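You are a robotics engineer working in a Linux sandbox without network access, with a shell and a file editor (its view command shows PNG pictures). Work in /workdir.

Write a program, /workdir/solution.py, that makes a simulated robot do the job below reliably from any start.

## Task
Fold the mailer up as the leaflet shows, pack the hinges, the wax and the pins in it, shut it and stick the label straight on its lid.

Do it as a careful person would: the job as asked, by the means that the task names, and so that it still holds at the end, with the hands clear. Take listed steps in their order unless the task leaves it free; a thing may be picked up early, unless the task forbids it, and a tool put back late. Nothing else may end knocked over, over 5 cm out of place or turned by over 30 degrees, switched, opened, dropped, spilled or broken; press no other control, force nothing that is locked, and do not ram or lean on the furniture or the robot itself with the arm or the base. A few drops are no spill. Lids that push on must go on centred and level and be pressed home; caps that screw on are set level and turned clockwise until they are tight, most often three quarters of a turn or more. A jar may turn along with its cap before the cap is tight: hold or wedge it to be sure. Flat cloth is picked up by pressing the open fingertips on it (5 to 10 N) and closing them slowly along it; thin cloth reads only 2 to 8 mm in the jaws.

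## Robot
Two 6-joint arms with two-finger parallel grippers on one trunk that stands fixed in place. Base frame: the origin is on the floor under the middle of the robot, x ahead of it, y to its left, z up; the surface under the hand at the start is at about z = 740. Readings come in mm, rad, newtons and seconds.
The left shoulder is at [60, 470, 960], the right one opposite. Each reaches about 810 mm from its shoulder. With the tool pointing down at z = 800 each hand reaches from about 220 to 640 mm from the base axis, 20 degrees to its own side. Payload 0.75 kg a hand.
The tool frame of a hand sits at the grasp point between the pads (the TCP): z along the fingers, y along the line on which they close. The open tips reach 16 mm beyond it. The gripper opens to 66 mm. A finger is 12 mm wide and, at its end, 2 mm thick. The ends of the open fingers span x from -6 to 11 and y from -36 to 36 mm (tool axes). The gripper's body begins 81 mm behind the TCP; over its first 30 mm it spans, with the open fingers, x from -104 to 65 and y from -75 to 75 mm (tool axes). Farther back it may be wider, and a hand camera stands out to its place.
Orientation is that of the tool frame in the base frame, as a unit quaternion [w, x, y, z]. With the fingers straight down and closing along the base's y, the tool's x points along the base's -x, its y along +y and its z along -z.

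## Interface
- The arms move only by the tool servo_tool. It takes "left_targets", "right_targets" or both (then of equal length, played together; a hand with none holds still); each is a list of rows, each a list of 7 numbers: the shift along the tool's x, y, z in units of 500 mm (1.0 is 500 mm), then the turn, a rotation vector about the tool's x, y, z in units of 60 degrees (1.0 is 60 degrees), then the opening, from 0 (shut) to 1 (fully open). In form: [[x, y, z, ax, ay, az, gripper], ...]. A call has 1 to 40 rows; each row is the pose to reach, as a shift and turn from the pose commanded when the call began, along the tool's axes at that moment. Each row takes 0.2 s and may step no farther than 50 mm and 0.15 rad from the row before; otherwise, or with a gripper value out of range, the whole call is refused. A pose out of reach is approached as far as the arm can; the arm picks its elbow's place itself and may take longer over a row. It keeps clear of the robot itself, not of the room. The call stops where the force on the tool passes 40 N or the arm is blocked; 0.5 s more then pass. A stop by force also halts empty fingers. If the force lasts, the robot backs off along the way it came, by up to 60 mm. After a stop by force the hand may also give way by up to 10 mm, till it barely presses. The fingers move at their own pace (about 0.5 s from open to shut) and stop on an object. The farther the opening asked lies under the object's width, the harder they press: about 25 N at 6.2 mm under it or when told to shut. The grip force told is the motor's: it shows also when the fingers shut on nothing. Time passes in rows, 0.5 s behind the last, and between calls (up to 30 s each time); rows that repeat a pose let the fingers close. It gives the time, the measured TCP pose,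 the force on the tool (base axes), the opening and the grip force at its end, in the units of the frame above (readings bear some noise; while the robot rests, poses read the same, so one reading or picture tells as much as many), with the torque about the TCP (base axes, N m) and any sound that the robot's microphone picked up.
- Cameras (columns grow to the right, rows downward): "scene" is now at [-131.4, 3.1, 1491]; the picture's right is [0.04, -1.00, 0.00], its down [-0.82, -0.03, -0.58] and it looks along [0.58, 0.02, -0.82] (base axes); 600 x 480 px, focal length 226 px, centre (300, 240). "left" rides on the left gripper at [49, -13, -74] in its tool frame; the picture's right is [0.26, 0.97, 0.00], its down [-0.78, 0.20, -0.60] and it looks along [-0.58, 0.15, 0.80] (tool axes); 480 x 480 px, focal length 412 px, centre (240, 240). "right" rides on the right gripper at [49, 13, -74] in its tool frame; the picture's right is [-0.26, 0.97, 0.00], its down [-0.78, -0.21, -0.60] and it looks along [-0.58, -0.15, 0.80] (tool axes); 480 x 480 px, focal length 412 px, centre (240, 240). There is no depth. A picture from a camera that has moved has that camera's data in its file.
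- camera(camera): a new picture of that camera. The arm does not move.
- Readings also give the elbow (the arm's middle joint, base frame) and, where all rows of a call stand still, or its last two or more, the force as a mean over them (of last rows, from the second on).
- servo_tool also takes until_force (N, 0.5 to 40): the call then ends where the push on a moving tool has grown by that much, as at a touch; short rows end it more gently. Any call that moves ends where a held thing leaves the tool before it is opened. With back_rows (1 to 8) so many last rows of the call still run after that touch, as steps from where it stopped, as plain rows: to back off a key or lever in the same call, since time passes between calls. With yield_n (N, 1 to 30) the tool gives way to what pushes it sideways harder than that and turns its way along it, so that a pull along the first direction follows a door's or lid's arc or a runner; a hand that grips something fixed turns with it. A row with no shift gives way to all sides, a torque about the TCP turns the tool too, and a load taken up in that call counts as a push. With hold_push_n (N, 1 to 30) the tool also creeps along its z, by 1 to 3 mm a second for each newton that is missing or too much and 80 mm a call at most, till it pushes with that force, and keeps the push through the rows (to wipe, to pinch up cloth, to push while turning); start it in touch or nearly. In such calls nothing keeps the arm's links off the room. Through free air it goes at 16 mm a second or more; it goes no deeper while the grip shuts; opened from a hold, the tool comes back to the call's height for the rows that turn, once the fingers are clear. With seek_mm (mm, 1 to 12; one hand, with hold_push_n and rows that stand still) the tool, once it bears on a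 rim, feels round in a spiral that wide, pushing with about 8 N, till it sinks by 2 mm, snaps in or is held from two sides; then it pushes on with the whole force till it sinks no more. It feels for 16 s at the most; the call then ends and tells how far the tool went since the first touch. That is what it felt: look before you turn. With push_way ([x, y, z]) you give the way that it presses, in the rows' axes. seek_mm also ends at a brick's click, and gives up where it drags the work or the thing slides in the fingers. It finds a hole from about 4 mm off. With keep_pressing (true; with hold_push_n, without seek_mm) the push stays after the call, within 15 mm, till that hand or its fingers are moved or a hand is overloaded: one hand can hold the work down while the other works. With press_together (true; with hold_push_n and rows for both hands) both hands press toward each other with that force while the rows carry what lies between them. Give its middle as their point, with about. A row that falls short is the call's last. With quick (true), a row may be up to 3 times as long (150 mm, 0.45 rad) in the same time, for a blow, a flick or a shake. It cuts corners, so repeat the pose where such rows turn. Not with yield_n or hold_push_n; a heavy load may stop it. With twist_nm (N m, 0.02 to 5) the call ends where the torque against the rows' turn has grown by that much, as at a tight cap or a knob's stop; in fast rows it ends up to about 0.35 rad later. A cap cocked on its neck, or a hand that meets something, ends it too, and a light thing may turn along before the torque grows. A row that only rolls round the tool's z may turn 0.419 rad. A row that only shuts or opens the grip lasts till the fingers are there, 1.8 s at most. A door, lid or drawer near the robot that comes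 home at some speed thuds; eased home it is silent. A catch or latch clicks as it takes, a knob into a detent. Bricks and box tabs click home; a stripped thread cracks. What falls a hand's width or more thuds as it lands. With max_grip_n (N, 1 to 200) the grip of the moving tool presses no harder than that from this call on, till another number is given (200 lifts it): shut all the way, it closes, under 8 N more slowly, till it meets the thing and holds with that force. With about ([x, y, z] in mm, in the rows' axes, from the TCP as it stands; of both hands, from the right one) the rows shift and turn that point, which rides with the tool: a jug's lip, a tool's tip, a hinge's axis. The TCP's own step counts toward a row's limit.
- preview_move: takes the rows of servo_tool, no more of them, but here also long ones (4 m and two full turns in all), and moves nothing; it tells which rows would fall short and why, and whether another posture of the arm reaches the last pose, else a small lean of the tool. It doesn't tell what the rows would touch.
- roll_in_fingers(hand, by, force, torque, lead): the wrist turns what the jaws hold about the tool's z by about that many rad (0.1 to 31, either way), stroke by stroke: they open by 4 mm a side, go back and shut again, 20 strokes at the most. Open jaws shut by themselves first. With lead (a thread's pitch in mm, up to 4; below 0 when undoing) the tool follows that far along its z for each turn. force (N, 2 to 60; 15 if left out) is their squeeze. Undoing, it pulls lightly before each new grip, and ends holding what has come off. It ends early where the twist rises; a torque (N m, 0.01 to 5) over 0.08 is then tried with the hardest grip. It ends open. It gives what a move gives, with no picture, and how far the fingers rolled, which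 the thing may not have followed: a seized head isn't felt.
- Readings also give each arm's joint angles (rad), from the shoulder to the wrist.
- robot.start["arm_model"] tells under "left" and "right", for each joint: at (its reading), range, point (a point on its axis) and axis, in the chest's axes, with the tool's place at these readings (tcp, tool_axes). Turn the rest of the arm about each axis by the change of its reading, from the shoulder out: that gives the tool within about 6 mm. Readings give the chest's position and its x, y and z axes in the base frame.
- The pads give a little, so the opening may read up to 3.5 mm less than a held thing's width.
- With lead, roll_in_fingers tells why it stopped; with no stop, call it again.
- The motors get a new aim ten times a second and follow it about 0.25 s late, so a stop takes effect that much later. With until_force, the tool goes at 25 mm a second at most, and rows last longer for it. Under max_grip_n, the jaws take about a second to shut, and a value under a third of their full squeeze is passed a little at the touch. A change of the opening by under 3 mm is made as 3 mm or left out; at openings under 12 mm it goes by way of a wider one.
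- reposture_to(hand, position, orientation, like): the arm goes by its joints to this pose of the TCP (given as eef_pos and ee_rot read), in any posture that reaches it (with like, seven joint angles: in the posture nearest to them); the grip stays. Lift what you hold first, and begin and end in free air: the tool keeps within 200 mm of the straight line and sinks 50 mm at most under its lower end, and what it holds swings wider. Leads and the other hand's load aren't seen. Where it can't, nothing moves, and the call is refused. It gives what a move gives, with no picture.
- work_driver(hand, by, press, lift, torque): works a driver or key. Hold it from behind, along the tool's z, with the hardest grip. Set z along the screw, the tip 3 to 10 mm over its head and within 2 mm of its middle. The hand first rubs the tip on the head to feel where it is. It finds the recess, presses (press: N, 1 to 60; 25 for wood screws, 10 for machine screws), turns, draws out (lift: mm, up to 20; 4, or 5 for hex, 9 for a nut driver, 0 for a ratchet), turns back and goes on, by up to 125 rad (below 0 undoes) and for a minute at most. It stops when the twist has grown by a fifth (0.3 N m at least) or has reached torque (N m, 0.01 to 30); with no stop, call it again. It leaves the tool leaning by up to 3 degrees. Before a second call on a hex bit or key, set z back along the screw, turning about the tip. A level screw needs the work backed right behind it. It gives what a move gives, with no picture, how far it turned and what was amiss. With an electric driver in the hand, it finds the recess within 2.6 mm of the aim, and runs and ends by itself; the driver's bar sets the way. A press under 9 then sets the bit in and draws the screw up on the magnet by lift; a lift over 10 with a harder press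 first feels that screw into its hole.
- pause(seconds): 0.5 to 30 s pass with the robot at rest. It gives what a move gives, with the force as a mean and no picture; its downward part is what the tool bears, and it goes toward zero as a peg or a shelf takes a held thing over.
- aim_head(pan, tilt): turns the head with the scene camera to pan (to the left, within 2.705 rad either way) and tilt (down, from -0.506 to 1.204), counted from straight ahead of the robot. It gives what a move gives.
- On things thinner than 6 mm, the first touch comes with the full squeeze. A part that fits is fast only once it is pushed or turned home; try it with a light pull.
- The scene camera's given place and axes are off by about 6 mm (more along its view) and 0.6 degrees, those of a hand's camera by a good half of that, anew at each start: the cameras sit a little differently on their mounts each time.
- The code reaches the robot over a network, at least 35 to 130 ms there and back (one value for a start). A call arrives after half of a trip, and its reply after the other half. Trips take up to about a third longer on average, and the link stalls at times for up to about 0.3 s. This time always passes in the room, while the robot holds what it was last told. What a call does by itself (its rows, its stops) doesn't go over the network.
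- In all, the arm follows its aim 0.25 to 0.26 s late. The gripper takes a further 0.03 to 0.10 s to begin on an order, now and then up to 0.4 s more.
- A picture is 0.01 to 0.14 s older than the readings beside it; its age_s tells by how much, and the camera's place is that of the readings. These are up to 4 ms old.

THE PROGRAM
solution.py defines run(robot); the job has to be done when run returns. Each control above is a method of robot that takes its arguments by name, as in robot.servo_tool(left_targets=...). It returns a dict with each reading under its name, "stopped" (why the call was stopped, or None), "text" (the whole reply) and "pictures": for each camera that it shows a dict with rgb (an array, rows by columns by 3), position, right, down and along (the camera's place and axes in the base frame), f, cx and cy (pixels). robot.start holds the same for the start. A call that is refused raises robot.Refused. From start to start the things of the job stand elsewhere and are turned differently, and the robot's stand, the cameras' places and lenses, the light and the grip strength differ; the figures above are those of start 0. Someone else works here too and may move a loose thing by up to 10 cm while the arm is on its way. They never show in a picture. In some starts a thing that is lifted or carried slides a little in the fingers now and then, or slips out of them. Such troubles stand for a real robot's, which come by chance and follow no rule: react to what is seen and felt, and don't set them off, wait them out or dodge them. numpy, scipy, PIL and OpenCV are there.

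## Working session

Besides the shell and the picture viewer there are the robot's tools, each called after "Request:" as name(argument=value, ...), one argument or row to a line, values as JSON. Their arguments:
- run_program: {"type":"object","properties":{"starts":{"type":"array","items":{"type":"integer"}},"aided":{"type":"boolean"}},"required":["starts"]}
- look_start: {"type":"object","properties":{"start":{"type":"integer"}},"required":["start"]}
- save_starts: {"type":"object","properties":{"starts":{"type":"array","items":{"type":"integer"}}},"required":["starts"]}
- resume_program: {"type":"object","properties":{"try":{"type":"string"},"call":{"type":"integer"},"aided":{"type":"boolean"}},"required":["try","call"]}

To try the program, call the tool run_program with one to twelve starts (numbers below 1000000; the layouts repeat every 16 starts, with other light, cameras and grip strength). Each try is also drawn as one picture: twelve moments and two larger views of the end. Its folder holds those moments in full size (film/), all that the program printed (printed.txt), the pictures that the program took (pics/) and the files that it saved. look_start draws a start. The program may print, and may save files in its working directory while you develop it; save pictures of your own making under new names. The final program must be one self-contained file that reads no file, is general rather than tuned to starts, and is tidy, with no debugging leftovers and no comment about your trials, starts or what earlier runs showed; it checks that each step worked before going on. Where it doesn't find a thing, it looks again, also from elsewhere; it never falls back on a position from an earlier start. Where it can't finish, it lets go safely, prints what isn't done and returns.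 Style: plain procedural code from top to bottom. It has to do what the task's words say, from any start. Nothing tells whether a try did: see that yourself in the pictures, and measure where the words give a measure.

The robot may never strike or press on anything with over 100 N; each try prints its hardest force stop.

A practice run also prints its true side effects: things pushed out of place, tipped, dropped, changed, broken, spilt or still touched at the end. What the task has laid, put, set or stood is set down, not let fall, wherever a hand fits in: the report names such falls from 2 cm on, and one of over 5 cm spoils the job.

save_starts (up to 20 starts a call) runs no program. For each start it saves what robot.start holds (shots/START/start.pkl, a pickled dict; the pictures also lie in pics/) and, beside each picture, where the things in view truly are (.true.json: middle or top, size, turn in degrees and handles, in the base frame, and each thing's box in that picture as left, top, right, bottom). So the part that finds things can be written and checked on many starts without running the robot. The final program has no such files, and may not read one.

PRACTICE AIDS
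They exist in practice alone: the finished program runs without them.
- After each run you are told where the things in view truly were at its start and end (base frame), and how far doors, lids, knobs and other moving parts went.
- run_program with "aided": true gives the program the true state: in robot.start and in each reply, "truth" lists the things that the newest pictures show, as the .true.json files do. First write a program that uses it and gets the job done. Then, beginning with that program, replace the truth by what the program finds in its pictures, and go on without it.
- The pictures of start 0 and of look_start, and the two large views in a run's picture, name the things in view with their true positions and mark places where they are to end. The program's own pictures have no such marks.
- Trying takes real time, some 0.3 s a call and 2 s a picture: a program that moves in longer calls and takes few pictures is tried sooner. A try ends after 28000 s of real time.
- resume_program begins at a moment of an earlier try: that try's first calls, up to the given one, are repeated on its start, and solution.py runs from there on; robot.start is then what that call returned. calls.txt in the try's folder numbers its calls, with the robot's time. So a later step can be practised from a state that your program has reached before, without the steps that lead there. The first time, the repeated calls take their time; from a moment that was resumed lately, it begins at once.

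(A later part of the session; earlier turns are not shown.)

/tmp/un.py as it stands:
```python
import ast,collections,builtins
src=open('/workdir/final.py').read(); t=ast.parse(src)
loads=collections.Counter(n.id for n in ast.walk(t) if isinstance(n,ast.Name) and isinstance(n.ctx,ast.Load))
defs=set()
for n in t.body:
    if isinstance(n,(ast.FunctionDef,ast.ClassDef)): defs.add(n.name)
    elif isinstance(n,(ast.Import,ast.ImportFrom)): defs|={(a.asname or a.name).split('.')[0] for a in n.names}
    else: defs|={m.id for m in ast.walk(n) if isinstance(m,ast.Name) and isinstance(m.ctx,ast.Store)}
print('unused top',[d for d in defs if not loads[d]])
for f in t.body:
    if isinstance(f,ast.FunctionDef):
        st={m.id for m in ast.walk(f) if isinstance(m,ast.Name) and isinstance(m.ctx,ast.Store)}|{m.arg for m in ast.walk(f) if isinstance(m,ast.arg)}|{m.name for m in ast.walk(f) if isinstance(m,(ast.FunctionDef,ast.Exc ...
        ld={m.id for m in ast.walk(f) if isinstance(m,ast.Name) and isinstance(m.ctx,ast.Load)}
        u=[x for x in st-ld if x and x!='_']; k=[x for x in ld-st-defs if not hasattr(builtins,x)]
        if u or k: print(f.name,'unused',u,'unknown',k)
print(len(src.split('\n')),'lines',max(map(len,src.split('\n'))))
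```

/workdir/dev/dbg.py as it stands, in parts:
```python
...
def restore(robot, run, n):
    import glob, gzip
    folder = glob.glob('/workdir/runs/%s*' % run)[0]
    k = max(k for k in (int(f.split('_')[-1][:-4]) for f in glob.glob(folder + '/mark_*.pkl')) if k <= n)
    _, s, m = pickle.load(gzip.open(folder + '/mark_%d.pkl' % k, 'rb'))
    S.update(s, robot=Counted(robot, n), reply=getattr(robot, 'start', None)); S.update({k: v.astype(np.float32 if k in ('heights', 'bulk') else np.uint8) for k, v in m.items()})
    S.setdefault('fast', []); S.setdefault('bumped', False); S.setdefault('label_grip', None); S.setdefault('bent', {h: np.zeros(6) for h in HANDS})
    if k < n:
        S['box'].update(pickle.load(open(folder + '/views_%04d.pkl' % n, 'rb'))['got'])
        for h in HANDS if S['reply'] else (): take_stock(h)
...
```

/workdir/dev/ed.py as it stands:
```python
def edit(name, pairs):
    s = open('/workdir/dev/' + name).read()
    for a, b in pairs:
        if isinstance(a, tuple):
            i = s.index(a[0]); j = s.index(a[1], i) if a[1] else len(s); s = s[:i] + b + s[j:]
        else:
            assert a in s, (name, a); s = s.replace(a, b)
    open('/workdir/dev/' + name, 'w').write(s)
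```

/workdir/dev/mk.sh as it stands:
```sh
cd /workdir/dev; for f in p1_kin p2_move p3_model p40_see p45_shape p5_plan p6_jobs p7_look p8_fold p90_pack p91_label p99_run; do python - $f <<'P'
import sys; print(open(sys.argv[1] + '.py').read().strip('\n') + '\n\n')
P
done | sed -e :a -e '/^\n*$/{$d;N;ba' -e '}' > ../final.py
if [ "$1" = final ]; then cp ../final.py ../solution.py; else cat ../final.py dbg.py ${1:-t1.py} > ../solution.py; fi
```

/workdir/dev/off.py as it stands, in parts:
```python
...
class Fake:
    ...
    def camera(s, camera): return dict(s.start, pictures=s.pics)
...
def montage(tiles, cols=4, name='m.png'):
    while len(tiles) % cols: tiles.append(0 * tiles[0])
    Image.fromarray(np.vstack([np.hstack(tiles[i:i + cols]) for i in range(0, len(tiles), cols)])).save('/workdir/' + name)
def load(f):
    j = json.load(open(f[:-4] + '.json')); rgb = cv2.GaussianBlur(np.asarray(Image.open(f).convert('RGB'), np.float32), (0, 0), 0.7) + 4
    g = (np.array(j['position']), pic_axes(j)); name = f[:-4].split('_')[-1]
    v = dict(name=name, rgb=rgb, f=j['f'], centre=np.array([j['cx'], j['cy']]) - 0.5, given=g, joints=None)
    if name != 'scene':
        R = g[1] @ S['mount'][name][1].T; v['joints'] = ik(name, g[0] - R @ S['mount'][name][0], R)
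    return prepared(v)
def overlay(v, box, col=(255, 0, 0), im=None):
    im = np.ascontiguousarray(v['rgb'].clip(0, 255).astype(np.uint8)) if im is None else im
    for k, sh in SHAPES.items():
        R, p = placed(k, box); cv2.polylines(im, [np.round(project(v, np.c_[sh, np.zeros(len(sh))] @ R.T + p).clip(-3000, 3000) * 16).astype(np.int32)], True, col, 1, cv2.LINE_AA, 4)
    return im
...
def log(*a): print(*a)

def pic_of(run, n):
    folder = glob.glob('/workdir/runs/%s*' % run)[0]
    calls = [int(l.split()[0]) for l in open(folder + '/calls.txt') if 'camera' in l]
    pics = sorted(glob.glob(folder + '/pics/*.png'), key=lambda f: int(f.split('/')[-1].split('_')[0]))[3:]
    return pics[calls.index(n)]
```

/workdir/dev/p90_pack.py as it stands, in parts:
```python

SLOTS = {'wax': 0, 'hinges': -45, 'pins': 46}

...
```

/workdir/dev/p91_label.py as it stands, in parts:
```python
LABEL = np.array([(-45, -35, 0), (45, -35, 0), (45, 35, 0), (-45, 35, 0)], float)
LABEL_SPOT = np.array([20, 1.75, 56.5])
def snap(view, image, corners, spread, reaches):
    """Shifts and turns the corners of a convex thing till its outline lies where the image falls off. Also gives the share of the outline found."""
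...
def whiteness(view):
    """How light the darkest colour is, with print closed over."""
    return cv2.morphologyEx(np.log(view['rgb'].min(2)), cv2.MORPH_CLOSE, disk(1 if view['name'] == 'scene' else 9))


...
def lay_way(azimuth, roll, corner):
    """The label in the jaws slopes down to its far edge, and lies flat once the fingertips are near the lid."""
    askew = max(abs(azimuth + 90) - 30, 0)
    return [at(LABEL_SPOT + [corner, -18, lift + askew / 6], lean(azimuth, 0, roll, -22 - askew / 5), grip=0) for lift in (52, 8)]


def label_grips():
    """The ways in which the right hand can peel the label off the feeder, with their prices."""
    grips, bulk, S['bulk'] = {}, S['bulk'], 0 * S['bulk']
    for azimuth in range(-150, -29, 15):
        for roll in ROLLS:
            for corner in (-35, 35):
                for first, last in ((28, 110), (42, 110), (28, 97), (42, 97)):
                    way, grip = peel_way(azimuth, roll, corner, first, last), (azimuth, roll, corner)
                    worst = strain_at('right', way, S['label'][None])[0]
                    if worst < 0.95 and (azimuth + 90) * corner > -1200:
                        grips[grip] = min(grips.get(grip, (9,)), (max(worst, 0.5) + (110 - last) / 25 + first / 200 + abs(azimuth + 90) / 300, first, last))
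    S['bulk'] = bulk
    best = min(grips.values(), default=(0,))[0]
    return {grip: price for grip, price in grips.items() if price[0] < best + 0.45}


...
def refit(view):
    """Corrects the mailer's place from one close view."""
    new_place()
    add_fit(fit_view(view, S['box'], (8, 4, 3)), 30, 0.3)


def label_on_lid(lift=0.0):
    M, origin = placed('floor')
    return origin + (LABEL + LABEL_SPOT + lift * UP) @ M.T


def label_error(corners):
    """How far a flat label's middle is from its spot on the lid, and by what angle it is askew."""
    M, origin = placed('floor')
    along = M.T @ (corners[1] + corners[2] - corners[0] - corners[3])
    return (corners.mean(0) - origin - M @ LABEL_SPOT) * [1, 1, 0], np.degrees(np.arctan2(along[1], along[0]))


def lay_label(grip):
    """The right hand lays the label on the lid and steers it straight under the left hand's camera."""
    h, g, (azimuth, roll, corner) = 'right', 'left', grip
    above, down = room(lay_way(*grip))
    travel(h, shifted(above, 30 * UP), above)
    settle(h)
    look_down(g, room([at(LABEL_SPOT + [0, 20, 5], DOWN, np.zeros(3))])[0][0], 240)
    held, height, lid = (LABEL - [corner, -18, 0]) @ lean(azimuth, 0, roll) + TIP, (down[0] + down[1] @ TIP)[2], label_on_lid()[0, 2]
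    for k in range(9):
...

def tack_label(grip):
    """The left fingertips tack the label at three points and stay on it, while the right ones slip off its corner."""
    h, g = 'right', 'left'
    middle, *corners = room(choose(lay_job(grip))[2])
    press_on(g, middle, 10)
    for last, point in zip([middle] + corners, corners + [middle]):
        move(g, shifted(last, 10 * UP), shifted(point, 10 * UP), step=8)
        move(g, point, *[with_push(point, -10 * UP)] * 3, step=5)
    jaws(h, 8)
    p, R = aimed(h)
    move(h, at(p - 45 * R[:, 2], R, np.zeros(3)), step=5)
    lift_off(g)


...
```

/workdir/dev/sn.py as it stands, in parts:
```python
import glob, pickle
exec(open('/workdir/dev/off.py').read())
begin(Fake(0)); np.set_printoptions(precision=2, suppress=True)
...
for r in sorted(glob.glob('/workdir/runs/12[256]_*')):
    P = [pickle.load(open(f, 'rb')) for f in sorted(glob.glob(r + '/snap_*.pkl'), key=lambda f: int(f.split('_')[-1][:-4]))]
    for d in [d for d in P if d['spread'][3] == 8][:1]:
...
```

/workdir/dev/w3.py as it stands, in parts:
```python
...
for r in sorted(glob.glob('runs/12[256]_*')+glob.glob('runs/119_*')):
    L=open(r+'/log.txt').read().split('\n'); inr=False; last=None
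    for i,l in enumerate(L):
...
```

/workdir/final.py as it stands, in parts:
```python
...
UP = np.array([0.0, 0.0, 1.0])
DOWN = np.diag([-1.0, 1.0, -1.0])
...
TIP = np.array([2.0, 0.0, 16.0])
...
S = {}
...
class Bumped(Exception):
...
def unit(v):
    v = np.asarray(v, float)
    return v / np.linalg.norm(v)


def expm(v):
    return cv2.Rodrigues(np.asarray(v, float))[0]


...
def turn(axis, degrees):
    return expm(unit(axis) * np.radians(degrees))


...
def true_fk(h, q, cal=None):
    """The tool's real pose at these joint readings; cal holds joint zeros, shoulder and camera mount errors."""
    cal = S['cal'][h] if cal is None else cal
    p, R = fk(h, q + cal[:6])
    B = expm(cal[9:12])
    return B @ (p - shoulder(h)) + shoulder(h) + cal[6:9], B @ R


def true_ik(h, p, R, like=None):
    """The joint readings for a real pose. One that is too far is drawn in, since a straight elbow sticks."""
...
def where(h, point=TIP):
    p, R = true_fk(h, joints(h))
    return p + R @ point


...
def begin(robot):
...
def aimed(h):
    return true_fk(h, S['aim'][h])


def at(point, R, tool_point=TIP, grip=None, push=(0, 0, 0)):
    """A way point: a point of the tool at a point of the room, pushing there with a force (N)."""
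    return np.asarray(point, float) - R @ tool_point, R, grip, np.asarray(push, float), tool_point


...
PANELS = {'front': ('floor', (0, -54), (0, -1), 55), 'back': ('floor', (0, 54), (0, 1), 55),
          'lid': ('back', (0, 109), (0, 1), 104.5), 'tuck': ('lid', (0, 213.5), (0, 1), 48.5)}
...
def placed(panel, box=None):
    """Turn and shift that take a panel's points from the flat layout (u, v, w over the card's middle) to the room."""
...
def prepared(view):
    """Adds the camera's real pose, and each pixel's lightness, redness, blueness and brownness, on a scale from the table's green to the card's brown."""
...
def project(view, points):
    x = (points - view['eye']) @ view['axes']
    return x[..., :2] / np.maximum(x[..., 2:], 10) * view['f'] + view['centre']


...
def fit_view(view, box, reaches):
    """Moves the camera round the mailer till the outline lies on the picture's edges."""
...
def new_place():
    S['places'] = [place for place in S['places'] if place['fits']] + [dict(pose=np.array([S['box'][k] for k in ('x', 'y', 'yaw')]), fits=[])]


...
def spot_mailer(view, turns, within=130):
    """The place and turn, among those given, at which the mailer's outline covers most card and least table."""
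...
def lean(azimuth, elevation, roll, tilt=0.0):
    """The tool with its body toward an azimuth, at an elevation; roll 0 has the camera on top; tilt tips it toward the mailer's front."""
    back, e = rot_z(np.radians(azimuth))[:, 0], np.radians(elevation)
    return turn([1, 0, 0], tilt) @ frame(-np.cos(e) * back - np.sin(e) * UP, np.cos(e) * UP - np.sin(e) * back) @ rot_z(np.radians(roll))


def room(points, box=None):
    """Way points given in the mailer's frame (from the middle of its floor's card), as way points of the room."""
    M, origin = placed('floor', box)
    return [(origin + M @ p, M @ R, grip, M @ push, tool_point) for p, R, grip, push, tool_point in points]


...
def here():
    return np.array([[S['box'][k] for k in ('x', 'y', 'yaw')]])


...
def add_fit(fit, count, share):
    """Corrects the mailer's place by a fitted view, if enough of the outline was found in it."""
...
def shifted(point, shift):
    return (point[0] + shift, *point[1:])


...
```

```bash
cd /workdir/dev; cat > /tmp/e3.py <<'EOF'
s = open('p91_label.py').read()
a, b = s.index('def lay_label'), s.index('def tack_label')
s = s[:a] + '''def label_in_jaws(guesses, spread):
    """The corners of the held label as the left hand's camera sees them, or else the first of some guesses at them."""
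    view = look('left')
    refit(view)
    corners, share = max((snap(view, whiteness(view), guess, np.array(spread), (30, 16, 8, 4, 3)) for guess in guesses), key=lambda fit: fit[1])
    return corners if share > 0.4 else guesses[0]


def label_correction(corners):
    """How far the held label is off its spot and askew; and the fingertips' place and the hand's axes that would set it right."""
    tip = where('right')
    flat = tip + (corners - tip) @ expm(np.cross(unit(np.cross(corners[1] - corners[0], corners[3] - corners[0])), UP)).T
    # Tacking draws the label a little toward the hand that holds it.
    off, skew = label_error(flat - 3 * placed('floor')[0][:, 1])
    straight, middle = turn(UP, -skew), flat.mean(0)
    return np.linalg.norm(off), abs(skew), (middle - off + straight @ (tip - middle))[:2], straight @ aimed('right')[1]


def hover_label(grip, height):
    """The label may have turned in the jaws, and it sticks where it touches; so it is set straight in the air. Gives the hand's place and axes."""
    h, (azimuth, roll, corner) = 'right', grip
    held = (LABEL - [corner, -18, 0]) @ lean(azimuth, 0, roll) + TIP
    for _ in range(3):
        (p, R), tip = true_fk(h, joints(h)), where(h)
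        corners = label_in_jaws([tip + (p + held @ R.T - tip) @ turn(UP, twist) for twist in (0, -14, 14, -28, 28, -42, 42)], [6, 6, 3, 8, 8, 10])
        held, (_, skew, place, R) = (corners - p) @ R, label_correction(corners)
        move(h, at([*place, height], R), step=4)
        if skew < 15:
            break
        settle(h)
    return place, R


def lay_label(grip):
    """The right hand lays the label on the lid and steers it straight under the left hand's camera."""
    h, (above, down) = 'right', room(lay_way(*grip))
    travel(h, shifted(above, 30 * UP), above)
    settle(h)
    look_down('left', room([at(LABEL_SPOT + [0, 20, 5], DOWN, np.zeros(3))])[0][0], 240)
    height, lid = (down[0] + down[1] @ TIP)[2], label_on_lid()[0, 2]
    place, R = hover_label(grip, height + 40)
    for k in range(8):
        try:
            move(h, at([*place, height], R), step=4)
            settle(h)
        except Bumped:
            height = max(height, where(h)[2]) + 5
            move(h, at([*place, height + 3], R), step=4)
        if k == 0:
            held = (label_on_lid() - aimed(h)[0]) @ aimed(h)[1]
        elif where(h)[2] > height + 9:
            raise Bumped('the hand does not get down to the lid')
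        p, R = true_fk(h, joints(h))
        corners = np.c_[(p + held @ R.T)[:, :2], np.interp(LABEL[:, 1], (-35, 35), (1.3 * where(h)[2] - 0.3 * lid, lid))]
        corners = label_in_jaws([corners], [6, 6, 2, 4, 3, 10])
        held, (off, skew, place, R) = (corners - p) @ R, label_correction(corners)
        if k and off < 4 and skew < 0.7:
            break


''' + s[b:]
open('p91_label.py', 'w').write(s)
from ed import edit
edit('p90_pack.py', [("SLOTS = {'wax': 0, 'hinges': -45, 'pins': 46}", "SLOTS = {'hinges': -46, 'wax': 1.5, 'pins': 46.5}")])
EOF
PYTHONPATH=. python /tmp/e3.py; sh mk.sh final; cd ..; python /tmp/un.py
grep -h " item " runs/12[256]_*/log.txt | grep -E "\] *$" | awk '{n=$3; s=$0; sub(/.*\[/,"",s); sub(/\].*/,"",s); print n, s}' | python -c "
import sys, numpy as np, collections
d = collections.defaultdict(list)
for l in sys.stdin:
    a = l.split(); d[a[0]].append([float(x) for x in a[1:3]])
for k, v in d.items(): v = np.array(v); print(k, len(v), np.percentile(v[:, 0], [0, 10, 50, 90, 100]), np.percentile(v[:, 1], [0, 10, 50, 90, 100]))
"
cat > dev/ll.py <<'EOF'
import glob, pickle, gzip
exec(open('/workdir/dev/off.py').read())
np.set_printoptions(precision=1, suppress=True)
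new = lay_label
old_src = open('/workdir/dev/bak131/p91_label.py').read(); exec(old_src[old_src.index('def lay_label'):old_src.index('def tack_label')].replace('def lay_label', 'def old'))
for run in ('126_start111', '126_start124', '125_start104'):
    r = '/workdir/runs/' + run; log_ = open(r + '/log.txt').read().split('\n')
    k = int(next(l for l in log_ if 'TACK_LABEL' in l).split()[0])
    for f in (old, new):
        begin(Fake(0)); _, s, m = pickle.load(gzip.open(r + '/mark_%d.pkl' % k, 'rb')); S.update({a: b for a, b in s.items() if a != 'robot'}); S.update(m)
        P = [pickle.load(open(x, 'rb')) for x in sorted(glob.glob(r + '/snap_*.pkl'), key=lambda x: int(x.split('_')[-1][:-4])) if int(x.split('_')[-1][:-4]) <= k]
        S['box'] = dict(P[0]['box']); n = [0]
        def look(name):
            v = dict(P[min(n[0], len(P) - 1)]['view']); n[0] += 1
            v['rgb'] = cv2.GaussianBlur(cv2.imdecode(v['jpg'], 1).astype(np.float32), (0, 0), 0.7) + 4; return prepared(v)
        def joints(h): return S['aim'][h]
        def move(h, *pts, **k):
            S['aim'][h] = true_ik(h, *pts[-1][:2], S['aim'][h]); print('   ', where(h), aimed(h)[1][:, 2] * 57.3)
        travel = move
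        def settle(h): pass
        def look_down(*a): pass
        print(run, f.__name__, len(P)); f(S['label_grip'])
EOF
python dev/ll.py
```

```text
unused top ['run']
2405 lines 195
wax 30 [-3.3  -1.47 -0.15  1.75  2.7 ] [-1.5   0.1   1.65  3.9   6.5 ]
hinges 30 [-47.3  -46.72 -45.1  -43.18 -42.9 ] [-1.1  -0.51  2.75  3.91  6.1 ]
pins 30 [43.9  44.38 46.4  48.71 50.3 ] [-1.1  -0.17  1.75  2.82  5.4 ]
126_start111 old 3
    [435.6  46.7 852.5] [  1.9  54.6 -17.1]
    [434.5  44.7 808.5] [  1.6  54.7 -17.1]
    [434.8  44.1 808.5] [  2.5  54.6 -17.1]
    [434.1  44.7 808.5] [  3.2  54.6 -17.1]
    [433.5  45.  808.5] [  3.9  54.5 -17.1]Traceback (most recent call last):
  File "/workdir/dev/ll.py", line 10, in <module>
    begin(Fake(0)); _, s, m = pickle.load(gzip.open(r + '/mark_%d.pkl' % k, 'rb')); S.update({a: b for a, b in s.items() if a != 'robot'}); S.update(m)
    ~~~~~^^^^^^^^^
  File "<string>", line 162, in begin
  File "<string>", line 167, in take_stock
  File "/workdir/dev/ll.py", line 16, in joints
    def joints(h): return S['aim'][h]
                          ~~~~~~~~^^^
KeyError: 'left'
```

```bash
cd /workdir; sed -i "s/^new = lay_label/new, real_joints = lay_label, joints/; s/        begin(Fake(0)); _, s, m/        joints = real_joints; begin(Fake(0)); _, s, m/" dev/ll.py; python dev/ll.py
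```

```text
126_start111 old 3
    [435.6  46.7 852.5] [  1.9  54.6 -17.1]
    [434.5  44.7 808.5] [  1.6  54.7 -17.1]
    [434.8  44.1 808.5] [  2.5  54.6 -17.1]
    [434.1  44.7 808.5] [  3.2  54.6 -17.1]
    [433.5  45.  808.5] [  3.9  54.5 -17.1]
126_start111 lay_label 3
    [435.6  46.7 852.5] [  1.9  54.6 -17.1]
    [434.5  44.7 848.5] [  1.6  54.7 -17.1]
    [434.5  44.7 808.5] [  1.6  54.7 -17.1]
    [434.8  44.1 808.5] [  2.5  54.6 -17.1]
    [434.1  44.7 808.5] [  3.2  54.6 -17.1]
    [433.5  45.  808.5] [  3.9  54.5 -17.1]
126_start124 old 5
    [454.5 116.7 850. ] [ 42.6  32.2 -20.7]
    [450.8 113.7 806. ] [ 33.6  41.6 -20.7]
    [452.8 117.6 806. ] [ 33.6  41.5 -20.7]
    [455.4 121.8 806. ] [ 33.5  41.6 -20.7]
126_start124 lay_label 5
    [454.5 116.7 850. ] [ 42.6  32.2 -20.7]
    [450.8 113.7 846. ] [ 33.6  41.6 -20.7]
    [450.8 113.7 806. ] [ 33.6  41.6 -20.7]
    [452.8 117.6 806. ] [ 33.6  41.5 -20.7]
    [455.4 121.8 806. ] [ 33.5  41.6 -20.7]
125_start104 old 3
    [421.3  79.8 850. ] [ 46.2  26.9 -20.7]
    [418.7  81.9 806. ] [ 50.6  17.2 -20.7]
    [419.7  80.7 806. ] [ 50.8  16.6 -20.7]
125_start104 lay_label 3
    [421.3  79.8 850. ] [ 46.2  26.9 -20.7]
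    [418.7  81.9 846. ] [ 50.6  17.2 -20.7]
    [418.7  81.9 806. ] [ 50.6  17.2 -20.7]
    [419.7  80.7 806. ] [ 50.8  16.6 -20.7]
```

```bash
cd /workdir; cat > dev/s155.py <<'EOF'
import glob, pickle
exec(open('/workdir/dev/off.py').read())
np.set_printoptions(precision=1, suppress=True)
begin(Fake(0))
for n in (1491,): load('/workdir/runs/131_start155/pics/%d_scene.png' % n)
v = load('/workdir/runs/131_start155/pics/1526_left.png')
shut = {k: 90.0 for k in PANELS}; S['box'] = dict(shut, x=310., y=60., yaw=np.radians(-45))
_, x, y, yaw = spot_mailer(v, np.radians(np.arange(-70, -20, 3))); S['box'].update(x=x, y=y, yaw=yaw)
f = fit_view(v, S['box'], (15, 8, 4, 3)); new_place(); add_fit(f, 30, 0.3); print(here() * [1, 1, 57.3])
W, tiles = whiteness(v), []
for az in (-60, -45, -30):
    grip = (az, 90, 35); p, R, *_ = room(lay_way(*grip))[0]; tip = p + R @ TIP
    c0 = p + ((LABEL - [35, -18, 0]) @ lean(az, 0, 90) + TIP) @ R.T
    res = [snap(v, W, tip + (c0 - tip) @ turn(UP, t), np.array([6, 6, 3, 8, 8, 10]), (30, 16, 8, 4, 3)) for t in (0, -14, 14, -28, 28, -42, 42)]
    c = max(res, key=lambda r: r[1])[0]
    flat = tip + (c - tip) @ expm(np.cross(unit(np.cross(c[1] - c[0], c[3] - c[0])), UP)).T
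    print(az, np.array([r[1] for r in res]) * 100, label_error(flat))
    im = overlay(v, S['box'])
    for cc, col in ((c0, (0, 0, 255)), (res[0][0], (255, 255, 0)), (c, (0, 255, 0))): cv2.polylines(im, [np.round(project(v, cc)).astype(np.int32)], True, col, 1)
    tiles.append(im)
montage(tiles, 3)
EOF
python dev/s155.py
```

```text
[[316.1  86.6 -37.2]]
-60 [29.7 21.9 87.5  6.2 87.5  3.1 87.5] (array([25.4,  7.6,  0. ]), np.float64(-29.235472111404675))
-45 [29.7 21.9 87.5 20.3 87.5 18.8 89.1] (array([26.1,  8.7,  0. ]), np.float64(-29.202343335730305))
-30 [29.7 31.2 89.1 17.2 87.5  6.2 87.5] (array([27. ,  9.9,  0. ]), np.float64(-29.210393552814338))
```

View /workdir/m.png

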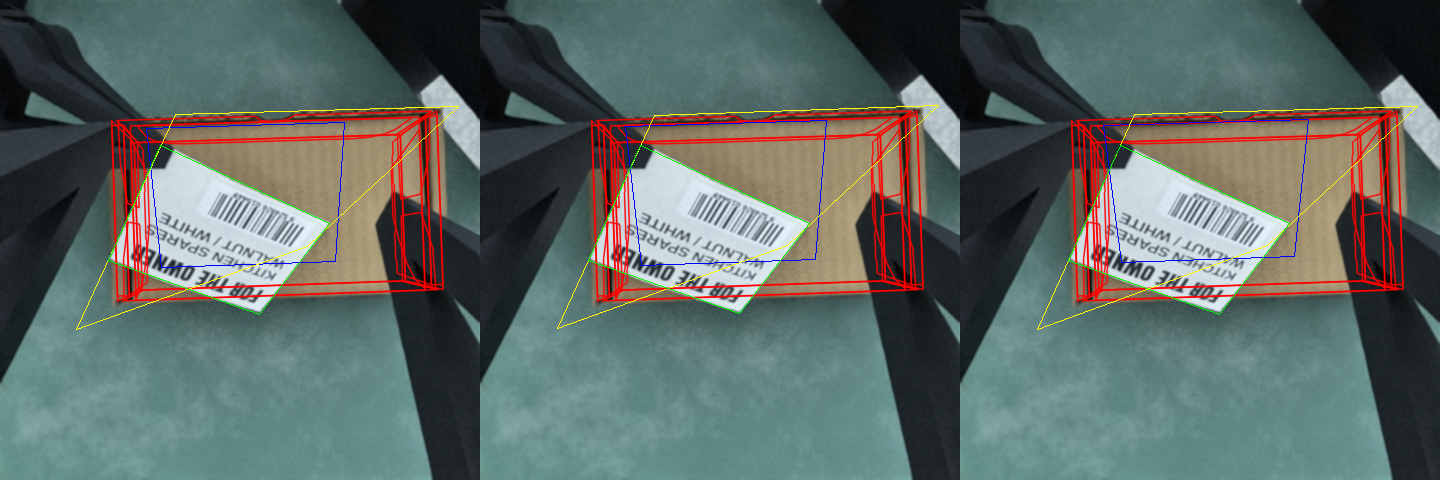

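```bash
cd /workdir; timeout 300 python dev/sim.py 12 | tail -1 | cut -c1-300; cmp final.py solution.py && echo same
```

```text
12 89s 18 (303,180,-70) p~(380,45,-8) p>(380,-30,23) v491 pinL5 bacL4 j~(380,75,-83) p~(380,75,-120) pinL5 p~(395,75,-135) froL4 j>(320,0,-90) pinL8 f>(380,30,-98) pinR6 earL5 earL4 j~(395,15,15) j>(395,15,75) earL2 earL8 j>(395,180,90) j>(395,180,90) squL0 j>(380,180,90) rolR8 j>(365,-90,83) rolL6 
same
```

Request:
run_program(
  starts=[156,157,158,159,160,161,162,163,164,165,166,167],
)

```text
start 156: the program ran to its end; ended at 3518 s after 1314 calls; force stops 0; side effects: none; picture: runs/132_start156/film.png
truly, at the start (base frame, mm): mailer middle [303.0, 180.0, 741.0], turned -70.0 degrees; hinges middle [406.0, 556.0, 753.0], turned -86.0 degrees; mailer inside top [307.0, 181.0, 743.0], turned -70.0 degrees; wax middle [459.0, 424.0, 750.0], turned -47.0 degrees; pins middle [563.0, 310.0, 752.0], turned -68.0 degrees; label middle [464.0, -219.0, 815.0], turned -118.0 degrees; mailer right front ear middle [268.0, 41.0, 741.0], turned to -0.0 degrees (shut 90.0, open 0.0); mailer right wall top middle [356.0, 32.0, 741.0], turned to 0.0 degrees (shut 90.0, open 0.0); mailer right outer wall middle [346.0, 61.0, 741.0], turned to -0.0 degrees (shut 90.0, open 0.0); mailer right inner wall middle [366.0, 4.0, 741.0], turned to 0.0 degrees (shut 90.0, open 0.0); mailer front wall middle [226.0, 152.0, 741.0], turned to 0.0 degrees (shut 90.0, open 0.0); mailer right back ear middle [418.0, 95.0, 741.0], turned to 0.0 degrees (shut 90.0, open 0.0); mailer back wall middle [380.0, 207.0, 741.0], turned to -0.0 degrees (shut 90.0, open 0.0); mailer right lid wing middle [492.0, 134.0, 741.0], turned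 to 0.0 degrees (shut 90.0, open 0.0); mailer left inner wall middle [240.0, 356.0, 741.0], turned to 0.0 degrees (shut 90.0, open 0.0); mailer left back ear middle [338.0, 318.0, 741.0], turned to 0.0 degrees (shut 90.0, open 0.0)
truly, at the end (base frame, mm): label middle [479.0, 123.0, 796.0], turned -62.0 degrees; mailer left wall top middle [424.0, 223.0, 797.0], turned to 86.6 degrees (shut 90.0, open 0.0); cubby divider middle [380.0, -759.0, 778.0], turned 0.0 degrees; mailer left outer wall middle [423.0, 225.0, 769.0], turned to 89.5 degrees (shut 90.0, open 0.0); mailer left inner wall middle [426.0, 219.0, 770.0], turned to 92.7 degrees (shut 90.0, open 0.0); mailer left lid wing middle [429.0, 215.0, 774.0], turned to 91.9 degrees (shut 90.0, open 0.0)
truly, parts that move: mailer right front ear turns from 90 (shut) to 0 (open) degrees: -0 at the start, -27.9 to 149.3 on the way, 89.5 at the end; mailer right wall top turns from 90 (shut) to 0 (open) degrees: 0 at the start, -0.4 to 98.3 on the way, 90.5 at the end; mailer right outer wall turns from 90 (shut) to 0 (open) degrees: -0 at the start, -0.1 to 90.5 on the way, 89.5 at the end; mailer right inner wall turns from 90 (shut) to 0 (open) degrees: 0 at the start, -0.1 to 109.3 on the way, 88.8 at the end; mailer front wall turns from 90 (shut) to 0 (open) degrees: 0 at the start, 0 to 146.8 on the way, 89.4 at the end; mailer right back ear turns from 90 (shut) to 0 (open) degrees: 0 at the start, -46.9 to 152.4 on the way, 89.5 at the end; mailer back wall turns from 90 (shut) to 0 (open) degrees: -0 at the start, -0 to 151.4 on the way, 91 at the end; mailer right lid wing turns from 90 (shut) to 0 (open) degrees: 0 at the start, 0 to 160.2 on the way, 93.6 at the end
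Next step: fold back (back)
Next step: pinch up (tuck)
Next step: fold front (front)
Next step: pinch up (front)
Next step: pinch up (front)
Next step: pinch up (inner-, inner+)
Next step: pinch up (inner+)
Next step: fold ear (back ear-, front ear-, back ear+, front ear+)
Next step: fold ear (front ear-, back ear+, front ear+)
Next step: fold ear (back ear+, front ear+)
Next step: fold ear (front ear+)
Next step: roll side (-, +)
Next step: square up (front, back)
Next step: roll side (+)
Next step: fold wing (wing-, wing+)
Next step: fold wing (wing-)
Next step: fold tuck (tuck)
Next step: tuck in (lid)
Done: the mailer is folded, packed, shut and labelled.

start 157: the program ran to its end; ended at 3907 s after 1437 calls; force stops 1, the hardest at 40 N; side effects: none; picture: runs/132_start157/film.png
truly, at the start (base frame, mm): mailer middle [341.0, 107.0, 741.0], turned -65.0 degrees; hinges middle [354.0, 450.0, 753.0], turned 46.0 degrees; mailer inside top [345.0, 109.0, 743.0], turned -65.0 degrees; wax middle [355.0, 365.0, 750.0], turned 8.0 degrees; pins middle [569.0, 394.0, 752.0], turned -27.0 degrees; label middle [341.0, -252.0, 815.0], turned -78.0 degrees; mailer right front ear middle [318.0, -34.0, 741.0], turned to -0.0 degrees (shut 90.0, open 0.0); mailer front wall middle [267.0, 73.0, 741.0], turned to 0.0 degrees (shut 90.0, open 0.0); mailer right outer wall middle [394.0, -7.0, 741.0], turned to -0.0 degrees (shut 90.0, open 0.0); mailer right wall top middle [407.0, -35.0, 741.0], turned to 0.0 degrees (shut 90.0, open 0.0); mailer left back ear middle [364.0, 248.0, 741.0], turned to 0.0 degrees (shut 90.0, open 0.0); mailer left inner wall middle [263.0, 277.0, 741.0], turned to 0.0 degrees (shut 90.0, open 0.0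); mailer right inner wall middle [419.0, -63.0, 741.0], turned to 0.0 degrees (shut 90.0, open 0.0); mailer left wall top middle [275.0, 250.0, 741.0], turned to 0.0 degrees (shut 90.0, open 0.0); mailer left lid wing middle [444.0, 272.0, 741.0], turned to 0.0 degrees (shut 90.0, open 0.0); mailer left outer wall middle [288.0, 222.0, 741.0], turned to -0.0 degrees (shut 90.0, open 0.0)
truly, at the end (base frame, mm): label middle [371.0, 30.0, 796.0], turned -30.0 degrees; label feeder middle [388.0, -242.0, 777.0], turned -78.0 degrees; cubby divider middle [380.0, -759.0, 778.0], turned 0.0 degrees
truly, parts that move: mailer right front ear turns from 90 (shut) to 0 (open) degrees: -0 at the start, -10.7 to 143 on the way, 89.5 at the end; mailer front wall turns from 90 (shut) to 0 (open) degrees: 0 at the start, -0.1 to 139.8 on the way, 89.4 at the end; mailer right outer wall turns from 90 (shut) to 0 (open) degrees: -0 at the start, -0.1 to 90.5 on the way, 89.5 at the end; mailer right wall top turns from 90 (shut) to 0 (open) degrees: 0 at the start, -0.6 to 98 on the way, 85.8 at the end; mailer left back ear turns from 90 (shut) to 0 (open) degrees: 0 at the start, -36.7 to 144.7 on the way, 89.5 at the end; mailer left inner wall turns from 90 (shut) to 0 (open) degrees: 0 at the start, 0 to 110.1 on the way, 95.3 at the end; mailer right inner wall turns from 90 (shut) to 0 (open) degrees: 0 at the start, -0.1 to 110.4 on the way, 93.4 at the end; mailer left wall top turns from 90 (shut) to 0 (open) degrees: 0 at the start, -0.3 to 84 on the way, 83.9 at the end
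Next step: fold back (back)
Next step: pinch up (tuck)
Next step: fold front (front)
Next step: pinch up (front)
Next step: pinch up (inner-, inner+)
Next step: pinch up (inner-)
Next step: fold ear (back ear-, front ear-, back ear+, front ear+)
Next step: fold ear (front ear-, back ear+, front ear+)
Next step: fold ear (back ear+, front ear+)
Next step: fold ear (front ear+)
Next step: roll side (-, +)
Next step: square up (front, back)
Next step: roll side (+)
Next step: fold wing (wing-, wing+)
Next step: fold wing (wing-)
Next step: fold tuck (tuck)
Next step: tuck in (lid)
Done: the mailer is folded, packed, shut and labelled.

start 158: the program ran to its end; ended at 3826 s after 1413 calls; force stops 0; side effects: none; picture: runs/132_start158/film.png
truly, at the start (base frame, mm): mailer middle [289.0, 159.0, 741.0], turned -90.0 degrees; hinges middle [263.0, 447.0, 753.0], turned -173.0 degrees; mailer inside top [293.0, 159.0, 743.0], turned -90.0 degrees; wax middle [607.0, 330.0, 750.0], turned 83.0 degrees; pins middle [437.0, 402.0, 752.0], turned -27.0 degrees; label middle [507.0, -191.0, 815.0], turned -53.0 degrees; mailer right outer wall middle [288.0, 33.0, 741.0], turned to -0.0 degrees (shut 90.0, open 0.0); mailer right wall top middle [287.0, 2.0, 741.0], turned to 0.0 degrees (shut 90.0, open 0.0); mailer right inner wall middle [287.0, -29.0, 741.0], turned to 0.0 degrees (shut 90.0, open 0.0); mailer right front ear middle [207.0, 41.0, 741.0], turned to -0.0 degrees (shut 90.0, open 0.0); mailer right back ear middle [368.0, 40.0, 741.0], turned to 0.0 degrees (shut 90.0, open 0.0); mailer front wall middle [207.0, 159.0, 741.0], turned to 0.0 degrees (shut 90.0, open 0.0); mailer back wall middle [370.0, 158.0, 741.0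], turned to -0.0 degrees (shut 90.0, open 0.0); mailer right lid wing middle [450.0, 50.0, 741.0], turned to 0.0 degrees (shut 90.0, open 0.0); mailer lid middle [450.0, 157.0, 741.0], turned to -0.0 degrees (shut 90.0, open 0.0); mailer left inner wall middle [290.0, 346.0, 741.0], turned to 0.0 degrees (shut 90.0, open 0.0)
truly, at the end (base frame, mm): label middle [380.0, 59.0, 796.0], turned 56.0 degrees; cubby divider middle [380.0, -709.0, 778.0], turned 0.0 degrees; cubby divider middle [380.0, -751.0, 778.0], turned 0.0 degrees; divider block middle [380.0, -730.0, 751.0], turned -90.0 degrees
truly, parts that move: mailer right outer wall turns from 90 (shut) to 0 (open) degrees: -0 at the start, -0.1 to 90.5 on the way, 89.5 at the end; mailer right wall top turns from 90 (shut) to 0 (open) degrees: 0 at the start, -0.1 to 98.5 on the way, 89.8 at the end; mailer right inner wall turns from 90 (shut) to 0 (open) degrees: 0 at the start, 0 to 100.6 on the way, 89.4 at the end; mailer right front ear turns from 90 (shut) to 0 (open) degrees: -0 at the start, -32.2 to 150.7 on the way, 89.5 at the end; mailer right back ear turns from 90 (shut) to 0 (open) degrees: 0 at the start, -45.2 to 150.3 on the way, 89.5 at the end; mailer front wall turns from 90 (shut) to 0 (open) degrees: 0 at the start, 0 to 147.9 on the way, 89.1 at the end; mailer back wall turns from 90 (shut) to 0 (open) degrees: -0 at the start, -0 to 150.9 on the way, 91.4 at the end; mailer right lid wing turns from 90 (shut) to 0 (open) degrees: 0 at the start, 0 to 160.3 on the way, 90.9 at the end
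Next step: fold back (back)
Next step: pinch up (tuck)
Next step: fold front (front)
Next step: pinch up (front)
Next step: pinch up (front)
Next step: pinch up (inner-, inner+)
Next step: pinch up (inner-)
Next step: fold ear (back ear-, front ear-, back ear+, front ear+)
Next step: fold ear (front ear-, back ear+, front ear+)
Next step: fold ear (back ear+, front ear+)
Next step: fold ear (front ear+)
Next step: roll side (-, +)
Next step: square up (front, back)
Next step: roll side (+)
Next step: fold wing (wing-, wing+)
Next step: fold wing (wing+)
Next step: fold tuck (tuck)
Next step: tuck in (lid)
Done: the mailer is folded, packed, shut and labelled.

start 159: the program ran to its end; ended at 3843 s after 1448 calls; force stops 1, the hardest at 40 N; side effects: none; picture: runs/132_start159/film.png
truly, at the start (base frame, mm): mailer middle [346.0, 159.0, 741.0], turned -76.0 degrees; hinges middle [369.0, 561.0, 753.0], turned 147.0 degrees; mailer inside top [350.0, 159.0, 743.0], turned -76.0 degrees; wax middle [316.0, 451.0, 750.0], turned 42.0 degrees; pins middle [492.0, 412.0, 752.0], turned -170.0 degrees; label middle [362.0, -245.0, 815.0], turned -95.0 degrees; mailer right wall top middle [384.0, 6.0, 741.0], turned to 0.0 degrees (shut 90.0, open 0.0); mailer right inner wall middle [391.0, -23.0, 741.0], turned to 0.0 degrees (shut 90.0, open 0.0); mailer right outer wall middle [376.0, 36.0, 741.0], turned to -0.0 degrees (shut 90.0, open 0.0); mailer right front ear middle [297.0, 24.0, 741.0], turned to -0.0 degrees (shut 90.0, open 0.0); mailer right back ear middle [452.0, 63.0, 741.0], turned to 0.0 degrees (shut 90.0, open 0.0); mailer left inner wall middle [302.0, 340.0, 741.0], turned to 0.0 degrees (shut 90.0, open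 0.0); mailer left back ear middle [396.0, 293.0, 741.0], turned to 0.0 degrees (shut 90.0, open 0.0); mailer left wall top middle [309.0, 311.0, 741.0], turned to 0.0 degrees (shut 90.0, open 0.0); mailer left lid wing middle [478.0, 301.0, 741.0], turned to 0.0 degrees (shut 90.0, open 0.0); mailer front wall middle [267.0, 139.0, 741.0], turned to 0.0 degrees (shut 90.0, open 0.0)
truly, at the end (base frame, mm): label middle [477.0, 100.0, 796.0], turned 40.0 degrees; label feeder middle [410.0, -250.0, 777.0], turned -95.0 degrees
truly, parts that move: mailer right wall top turns from 90 (shut) to 0 (open) degrees: 0 at the start, -0.5 to 95.1 on the way, 93.3 at the end; mailer right inner wall turns from 90 (shut) to 0 (open) degrees: 0 at the start, 0 to 137.3 on the way, 85.9 at the end; mailer right outer wall turns from 90 (shut) to 0 (open) degrees: -0 at the start, -0.1 to 90.6 on the way, 89.5 at the end; mailer right front ear turns from 90 (shut) to 0 (open) degrees: -0 at the start, -14.3 to 149.7 on the way, 89.5 at the end; mailer right back ear turns from 90 (shut) to 0 (open) degrees: 0 at the start, -43.5 to 153 on the way, 89.5 at the end; mailer left inner wall turns from 90 (shut) to 0 (open) degrees: 0 at the start, -0.4 to 103 on the way, 91.6 at the end; mailer left back ear turns from 90 (shut) to 0 (open) degrees: 0 at the start, -43.5 to 147.4 on the way, 89.5 at the end; mailer left wall top turns from 90 (shut) to 0 (open) degrees: 0 at the start, -0.2 to 93.7 on the way, 87.7 at the end
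Next step: fold back (back)
Next step: pinch up (tuck)
Next step: fold front (front)
Next step: pinch up (front)
Next step: pinch up (front)
Backing out: stopped in row 5 (left hand): the force on the tool passed its limit at 40 N (the readings are from after the stop); the commanded pose is now the measured one
Next step: pinch up (inner-, inner+)
Next step: pinch up (inner-)
Next step: fold ear (back ear-, front ear-, back ear+, front ear+)
Next step: fold ear (front ear-, back ear+, front ear+)
Next step: fold ear (back ear+, front ear+)
Next step: fold ear (front ear+)
Next step: roll side (-, +)
Next step: square up (front, back)
Next step: roll side (+)
Next step: fold wing (wing-, wing+)
Next step: fold wing (wing-)
Next step: fold tuck (tuck)
Next step: tuck in (lid)
Next step: tuck in (lid)
Done: the mailer is folded, packed, shut and labelled.

start 160: the program ran to its end; ended at 3813 s after 1434 calls; force stops 0; side effects: none; picture: runs/132_start160/film.png
truly, at the start (base frame, mm): mailer middle [345.0, 48.0, 741.0], turned -8.0 degrees; hinges middle [341.0, 455.0, 753.0], turned 104.0 degrees; mailer inside top [345.0, 52.0, 743.0], turned -8.0 degrees; wax middle [566.0, 404.0, 750.0], turned 119.0 degrees; pins middle [239.0, 336.0, 752.0], turned 27.0 degrees; label middle [502.0, -200.0, 815.0], turned -127.0 degrees; mailer front wall middle [333.0, -33.0, 741.0], turned to 0.0 degrees (shut 90.0, open 0.0); mailer left front ear middle [216.0, -14.0, 741.0], turned to -0.0 degrees (shut 90.0, open 0.0); mailer left outer wall middle [220.0, 66.0, 741.0], turned to -0.0 degrees (shut 90.0, open 0.0); mailer back wall middle [357.0, 128.0, 741.0], turned to -0.0 degrees (shut 90.0, open 0.0); mailer left back ear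 middle [239.0, 144.0, 741.0], turned to 0.0 degrees (shut 90.0, open 0.0); mailer right front ear middle [450.0, -49.0, 741.0], turned to -0.0 degrees (shut 90.0, open 0.0); mailer right outer wall middle [469.0, 29.0, 741.0], turned to -0.0 degrees (shut 90.0, open 0.0); mailer right wall top middle [500.0, 25.0, 741.0], turned to 0.0 degrees (shut 90.0, open 0.0); mailer right back ear middle [474.0, 109.0, 741.0], turned to 0.0 degrees (shut 90.0, open 0.0); mailer lid middle [368.0, 207.0, 741.0], turned to -0.0 degrees (shut 90.0, open 0.0)
truly, at the end (base frame, mm): label middle [413.0, 103.0, 796.0], turned -71.0 degrees; mailer left wall top middle [374.0, 212.0, 797.0], turned to 86.1 degrees (shut 90.0, open 0.0); mailer left outer wall middle [373.0, 215.0, 769.0], turned to 89.5 degrees (shut 90.0, open 0.0); mailer left inner wall middle [375.0, 208.0, 770.0], turned to 93.2 degrees (shut 90.0, open 0.0)
truly, parts that move: mailer front wall turns from 90 (shut) to 0 (open) degrees: 0 at the start, 0 to 140.1 on the way, 89.4 at the end; mailer left front ear turns from 90 (shut) to 0 (open) degrees: -0 at the start, -11.1 to 144.6 on the way, 89.5 at the end; mailer left outer wall turns from 90 (shut) to 0 (open) degrees: -0 at the start, -0.1 to 91.3 on the way, 89.5 at the end; mailer back wall turns from 90 (shut) to 0 (open) degrees: -0 at the start, -0 to 149.3 on the way, 91 at the end; mailer left back ear turns from 90 (shut) to 0 (open) degrees: 0 at the start, -38.3 to 145.1 on the way, 89.5 at the end; mailer right front ear turns from 90 (shut) to 0 (open) degrees: -0 at the start, -11.1 to 149.1 on the way, 89.5 at the end; mailer right outer wall turns from 90 (shut) to 0 (open) degrees: -0 at the start, -0.1 to 90.5 on the way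, 89.5 at the end; mailer right wall top turns from 90 (shut) to 0 (open) degrees: 0 at the start, -0.3 to 98.4 on the way, 90.3 at the end
Next step: fold back (back)
Next step: pinch up (tuck)
Next step: pinch up (tuck)
Next step: fold front (front)
Next step: pinch up (front)
Next step: pinch up (front)
Next step: pinch up (inner-, inner+)
Next step: pinch up (inner-)
Next step: fold ear (back ear-, front ear-, back ear+, front ear+)
Next step: fold ear (front ear-, back ear+, front ear+)
Next step: fold ear (back ear+, front ear+)
Next step: fold ear (front ear+)
Next step: roll side (-, +)
Next step: square up (back)
Next step: roll side (+)
Next step: fold wing (wing-, wing+)
Next step: fold wing (wing+)
Next step: fold tuck (tuck)
Next step: tuck in (lid)
Done: the mailer is folded, packed, shut and labelled.

start 161: the program ran to its end; ended at 3299 s after 1210 calls; force stops 0; side effects: none; picture: runs/132_start161/film.png
truly, at the start (base frame, mm): mailer middle [317.0, 170.0, 741.0], turned -66.0 degrees; hinges middle [385.0, 534.0, 753.0], turned 21.0 degrees; mailer inside top [321.0, 172.0, 743.0], turned -66.0 degrees; wax middle [565.0, 501.0, 750.0], turned 4.0 degrees; pins middle [365.0, 408.0, 752.0], turned 164.0 degrees; label middle [471.0, -257.0, 815.0], turned -88.0 degrees; mailer right front ear middle [291.0, 29.0, 741.0], turned to -0.0 degrees (shut 90.0, open 0.0); mailer front wall middle [242.0, 137.0, 741.0], turned to 0.0 degrees (shut 90.0, open 0.0); mailer right outer wall middle [367.0, 54.0, 741.0], turned to -0.0 degrees (shut 90.0, open 0.0); mailer right wall top middle [380.0, 26.0, 741.0], turned to 0.0 degrees (shut 90.0, open 0.0); mailer right inner wall middle [392.0, -2.0, 741.0], turned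 to 0.0 degrees (shut 90.0, open 0.0); mailer right back ear middle [438.0, 93.0, 741.0], turned to 0.0 degrees (shut 90.0, open 0.0); mailer back wall middle [392.0, 203.0, 741.0], turned to -0.0 degrees (shut 90.0, open 0.0); mailer left outer wall middle [266.0, 285.0, 741.0], turned to -0.0 degrees (shut 90.0, open 0.0); mailer right lid wing middle [508.0, 137.0, 741.0], turned to 0.0 degrees (shut 90.0, open 0.0); mailer left wall top middle [254.0, 314.0, 741.0], turned to 0.0 degrees (shut 90.0, open 0.0)
truly, at the end (base frame, mm): label middle [388.0, 23.0, 796.0], turned 42.0 degrees
truly, parts that move: mailer right front ear turns from 90 (shut) to 0 (open) degrees: -0 at the start, -24.6 to 150.3 on the way, 89.5 at the end; mailer front wall turns from 90 (shut) to 0 (open) degrees: 0 at the start, 0 to 145.1 on the way, 89.2 at the end; mailer right outer wall turns from 90 (shut) to 0 (open) degrees: -0 at the start, -0.1 to 90.6 on the way, 89.5 at the end; mailer right wall top turns from 90 (shut) to 0 (open) degrees: 0 at the start, -0.1 to 98.9 on the way, 90.4 at the end; mailer right inner wall turns from 90 (shut) to 0 (open) degrees: 0 at the start, -0.1 to 106.7 on the way, 88.9 at the end; mailer right back ear turns from 90 (shut) to 0 (open) degrees: 0 at the start, -34.8 to 156.1 on the way, 89.5 at the end; mailer back wall turns from 90 (shut) to 0 (open) degrees: -0 at the start, -0 to 148.4 on the way, 91.2 at the end; mailer left outer wall turns from 90 (shut) to 0 (open) degrees: -0 at the start, -0.1 to 93.2 on the way, 89.5 at the end
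Next step: fold back (back)
Next step: pinch up (tuck)
Next step: fold front (front)
Next step: pinch up (front)
Next step: pinch up (inner-, inner+)
Next step: pinch up (inner-)
Next step: fold ear (back ear-, front ear-, back ear+, front ear+)
Next step: fold ear (front ear-, back ear+, front ear+)
Next step: fold ear (back ear+, front ear+)
Next step: fold ear (front ear+)
Next step: roll side (-, +)
Next step: square up (front, back)
Next step: roll side (+)
Next step: fold wing (wing-, wing+)
Next step: fold wing (wing-)
Next step: fold tuck (tuck)
Next step: tuck in (lid)
Done: the mailer is folded, packed, shut and labelled.

start 162: the program ran to its end; ended at 3687 s after 1346 calls; force stops 2, the hardest at 40 N; side effects: none; picture: runs/132_start162/film.png
truly, at the start (base frame, mm): mailer middle [393.0, 126.0, 741.0], turned -75.0 degrees; hinges middle [579.0, 580.0, 753.0], turned -132.0 degrees; mailer inside top [397.0, 127.0, 743.0], turned -75.0 degrees; wax middle [558.0, 397.0, 750.0], turned 50.0 degrees; pins middle [452.0, 448.0, 752.0], turned 141.0 degrees; label middle [493.0, -284.0, 815.0], turned -55.0 degrees; mailer right front ear middle [347.0, -9.0, 741.0], turned to -0.0 degrees (shut 90.0, open 0.0); mailer front wall middle [315.0, 105.0, 741.0], turned to 0.0 degrees (shut 90.0, open 0.0); mailer left inner wall middle [344.0, 307.0, 741.0], turned to 0.0 degrees (shut 90.0, open 0.0); mailer right outer wall middle [426.0, 4.0, 741.0], turned to -0.0 degrees (shut 90.0, open 0.0); mailer left wall top middle [352.0, 277.0, 741.0], turned to 0.0 degrees (shut 90.0, open 0.0); mailer right wall top middle [434.0, -25.0, 741.0], turned to 0.0 degrees (shut 90.0, open 0.0); mailer right inner wall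 middle [442.0, -55.0, 741.0], turned to 0.0 degrees (shut 90.0, open 0.0); mailer left outer wall middle [360.0, 248.0, 741.0], turned to -0.0 degrees (shut 90.0, open 0.0); mailer left back ear middle [440.0, 261.0, 741.0], turned to 0.0 degrees (shut 90.0, open 0.0); mailer left front ear middle [285.0, 220.0, 741.0], turned to -0.0 degrees (shut 90.0, open 0.0)
truly, at the end (base frame, mm): label middle [435.0, 28.0, 796.0], turned 44.0 degrees
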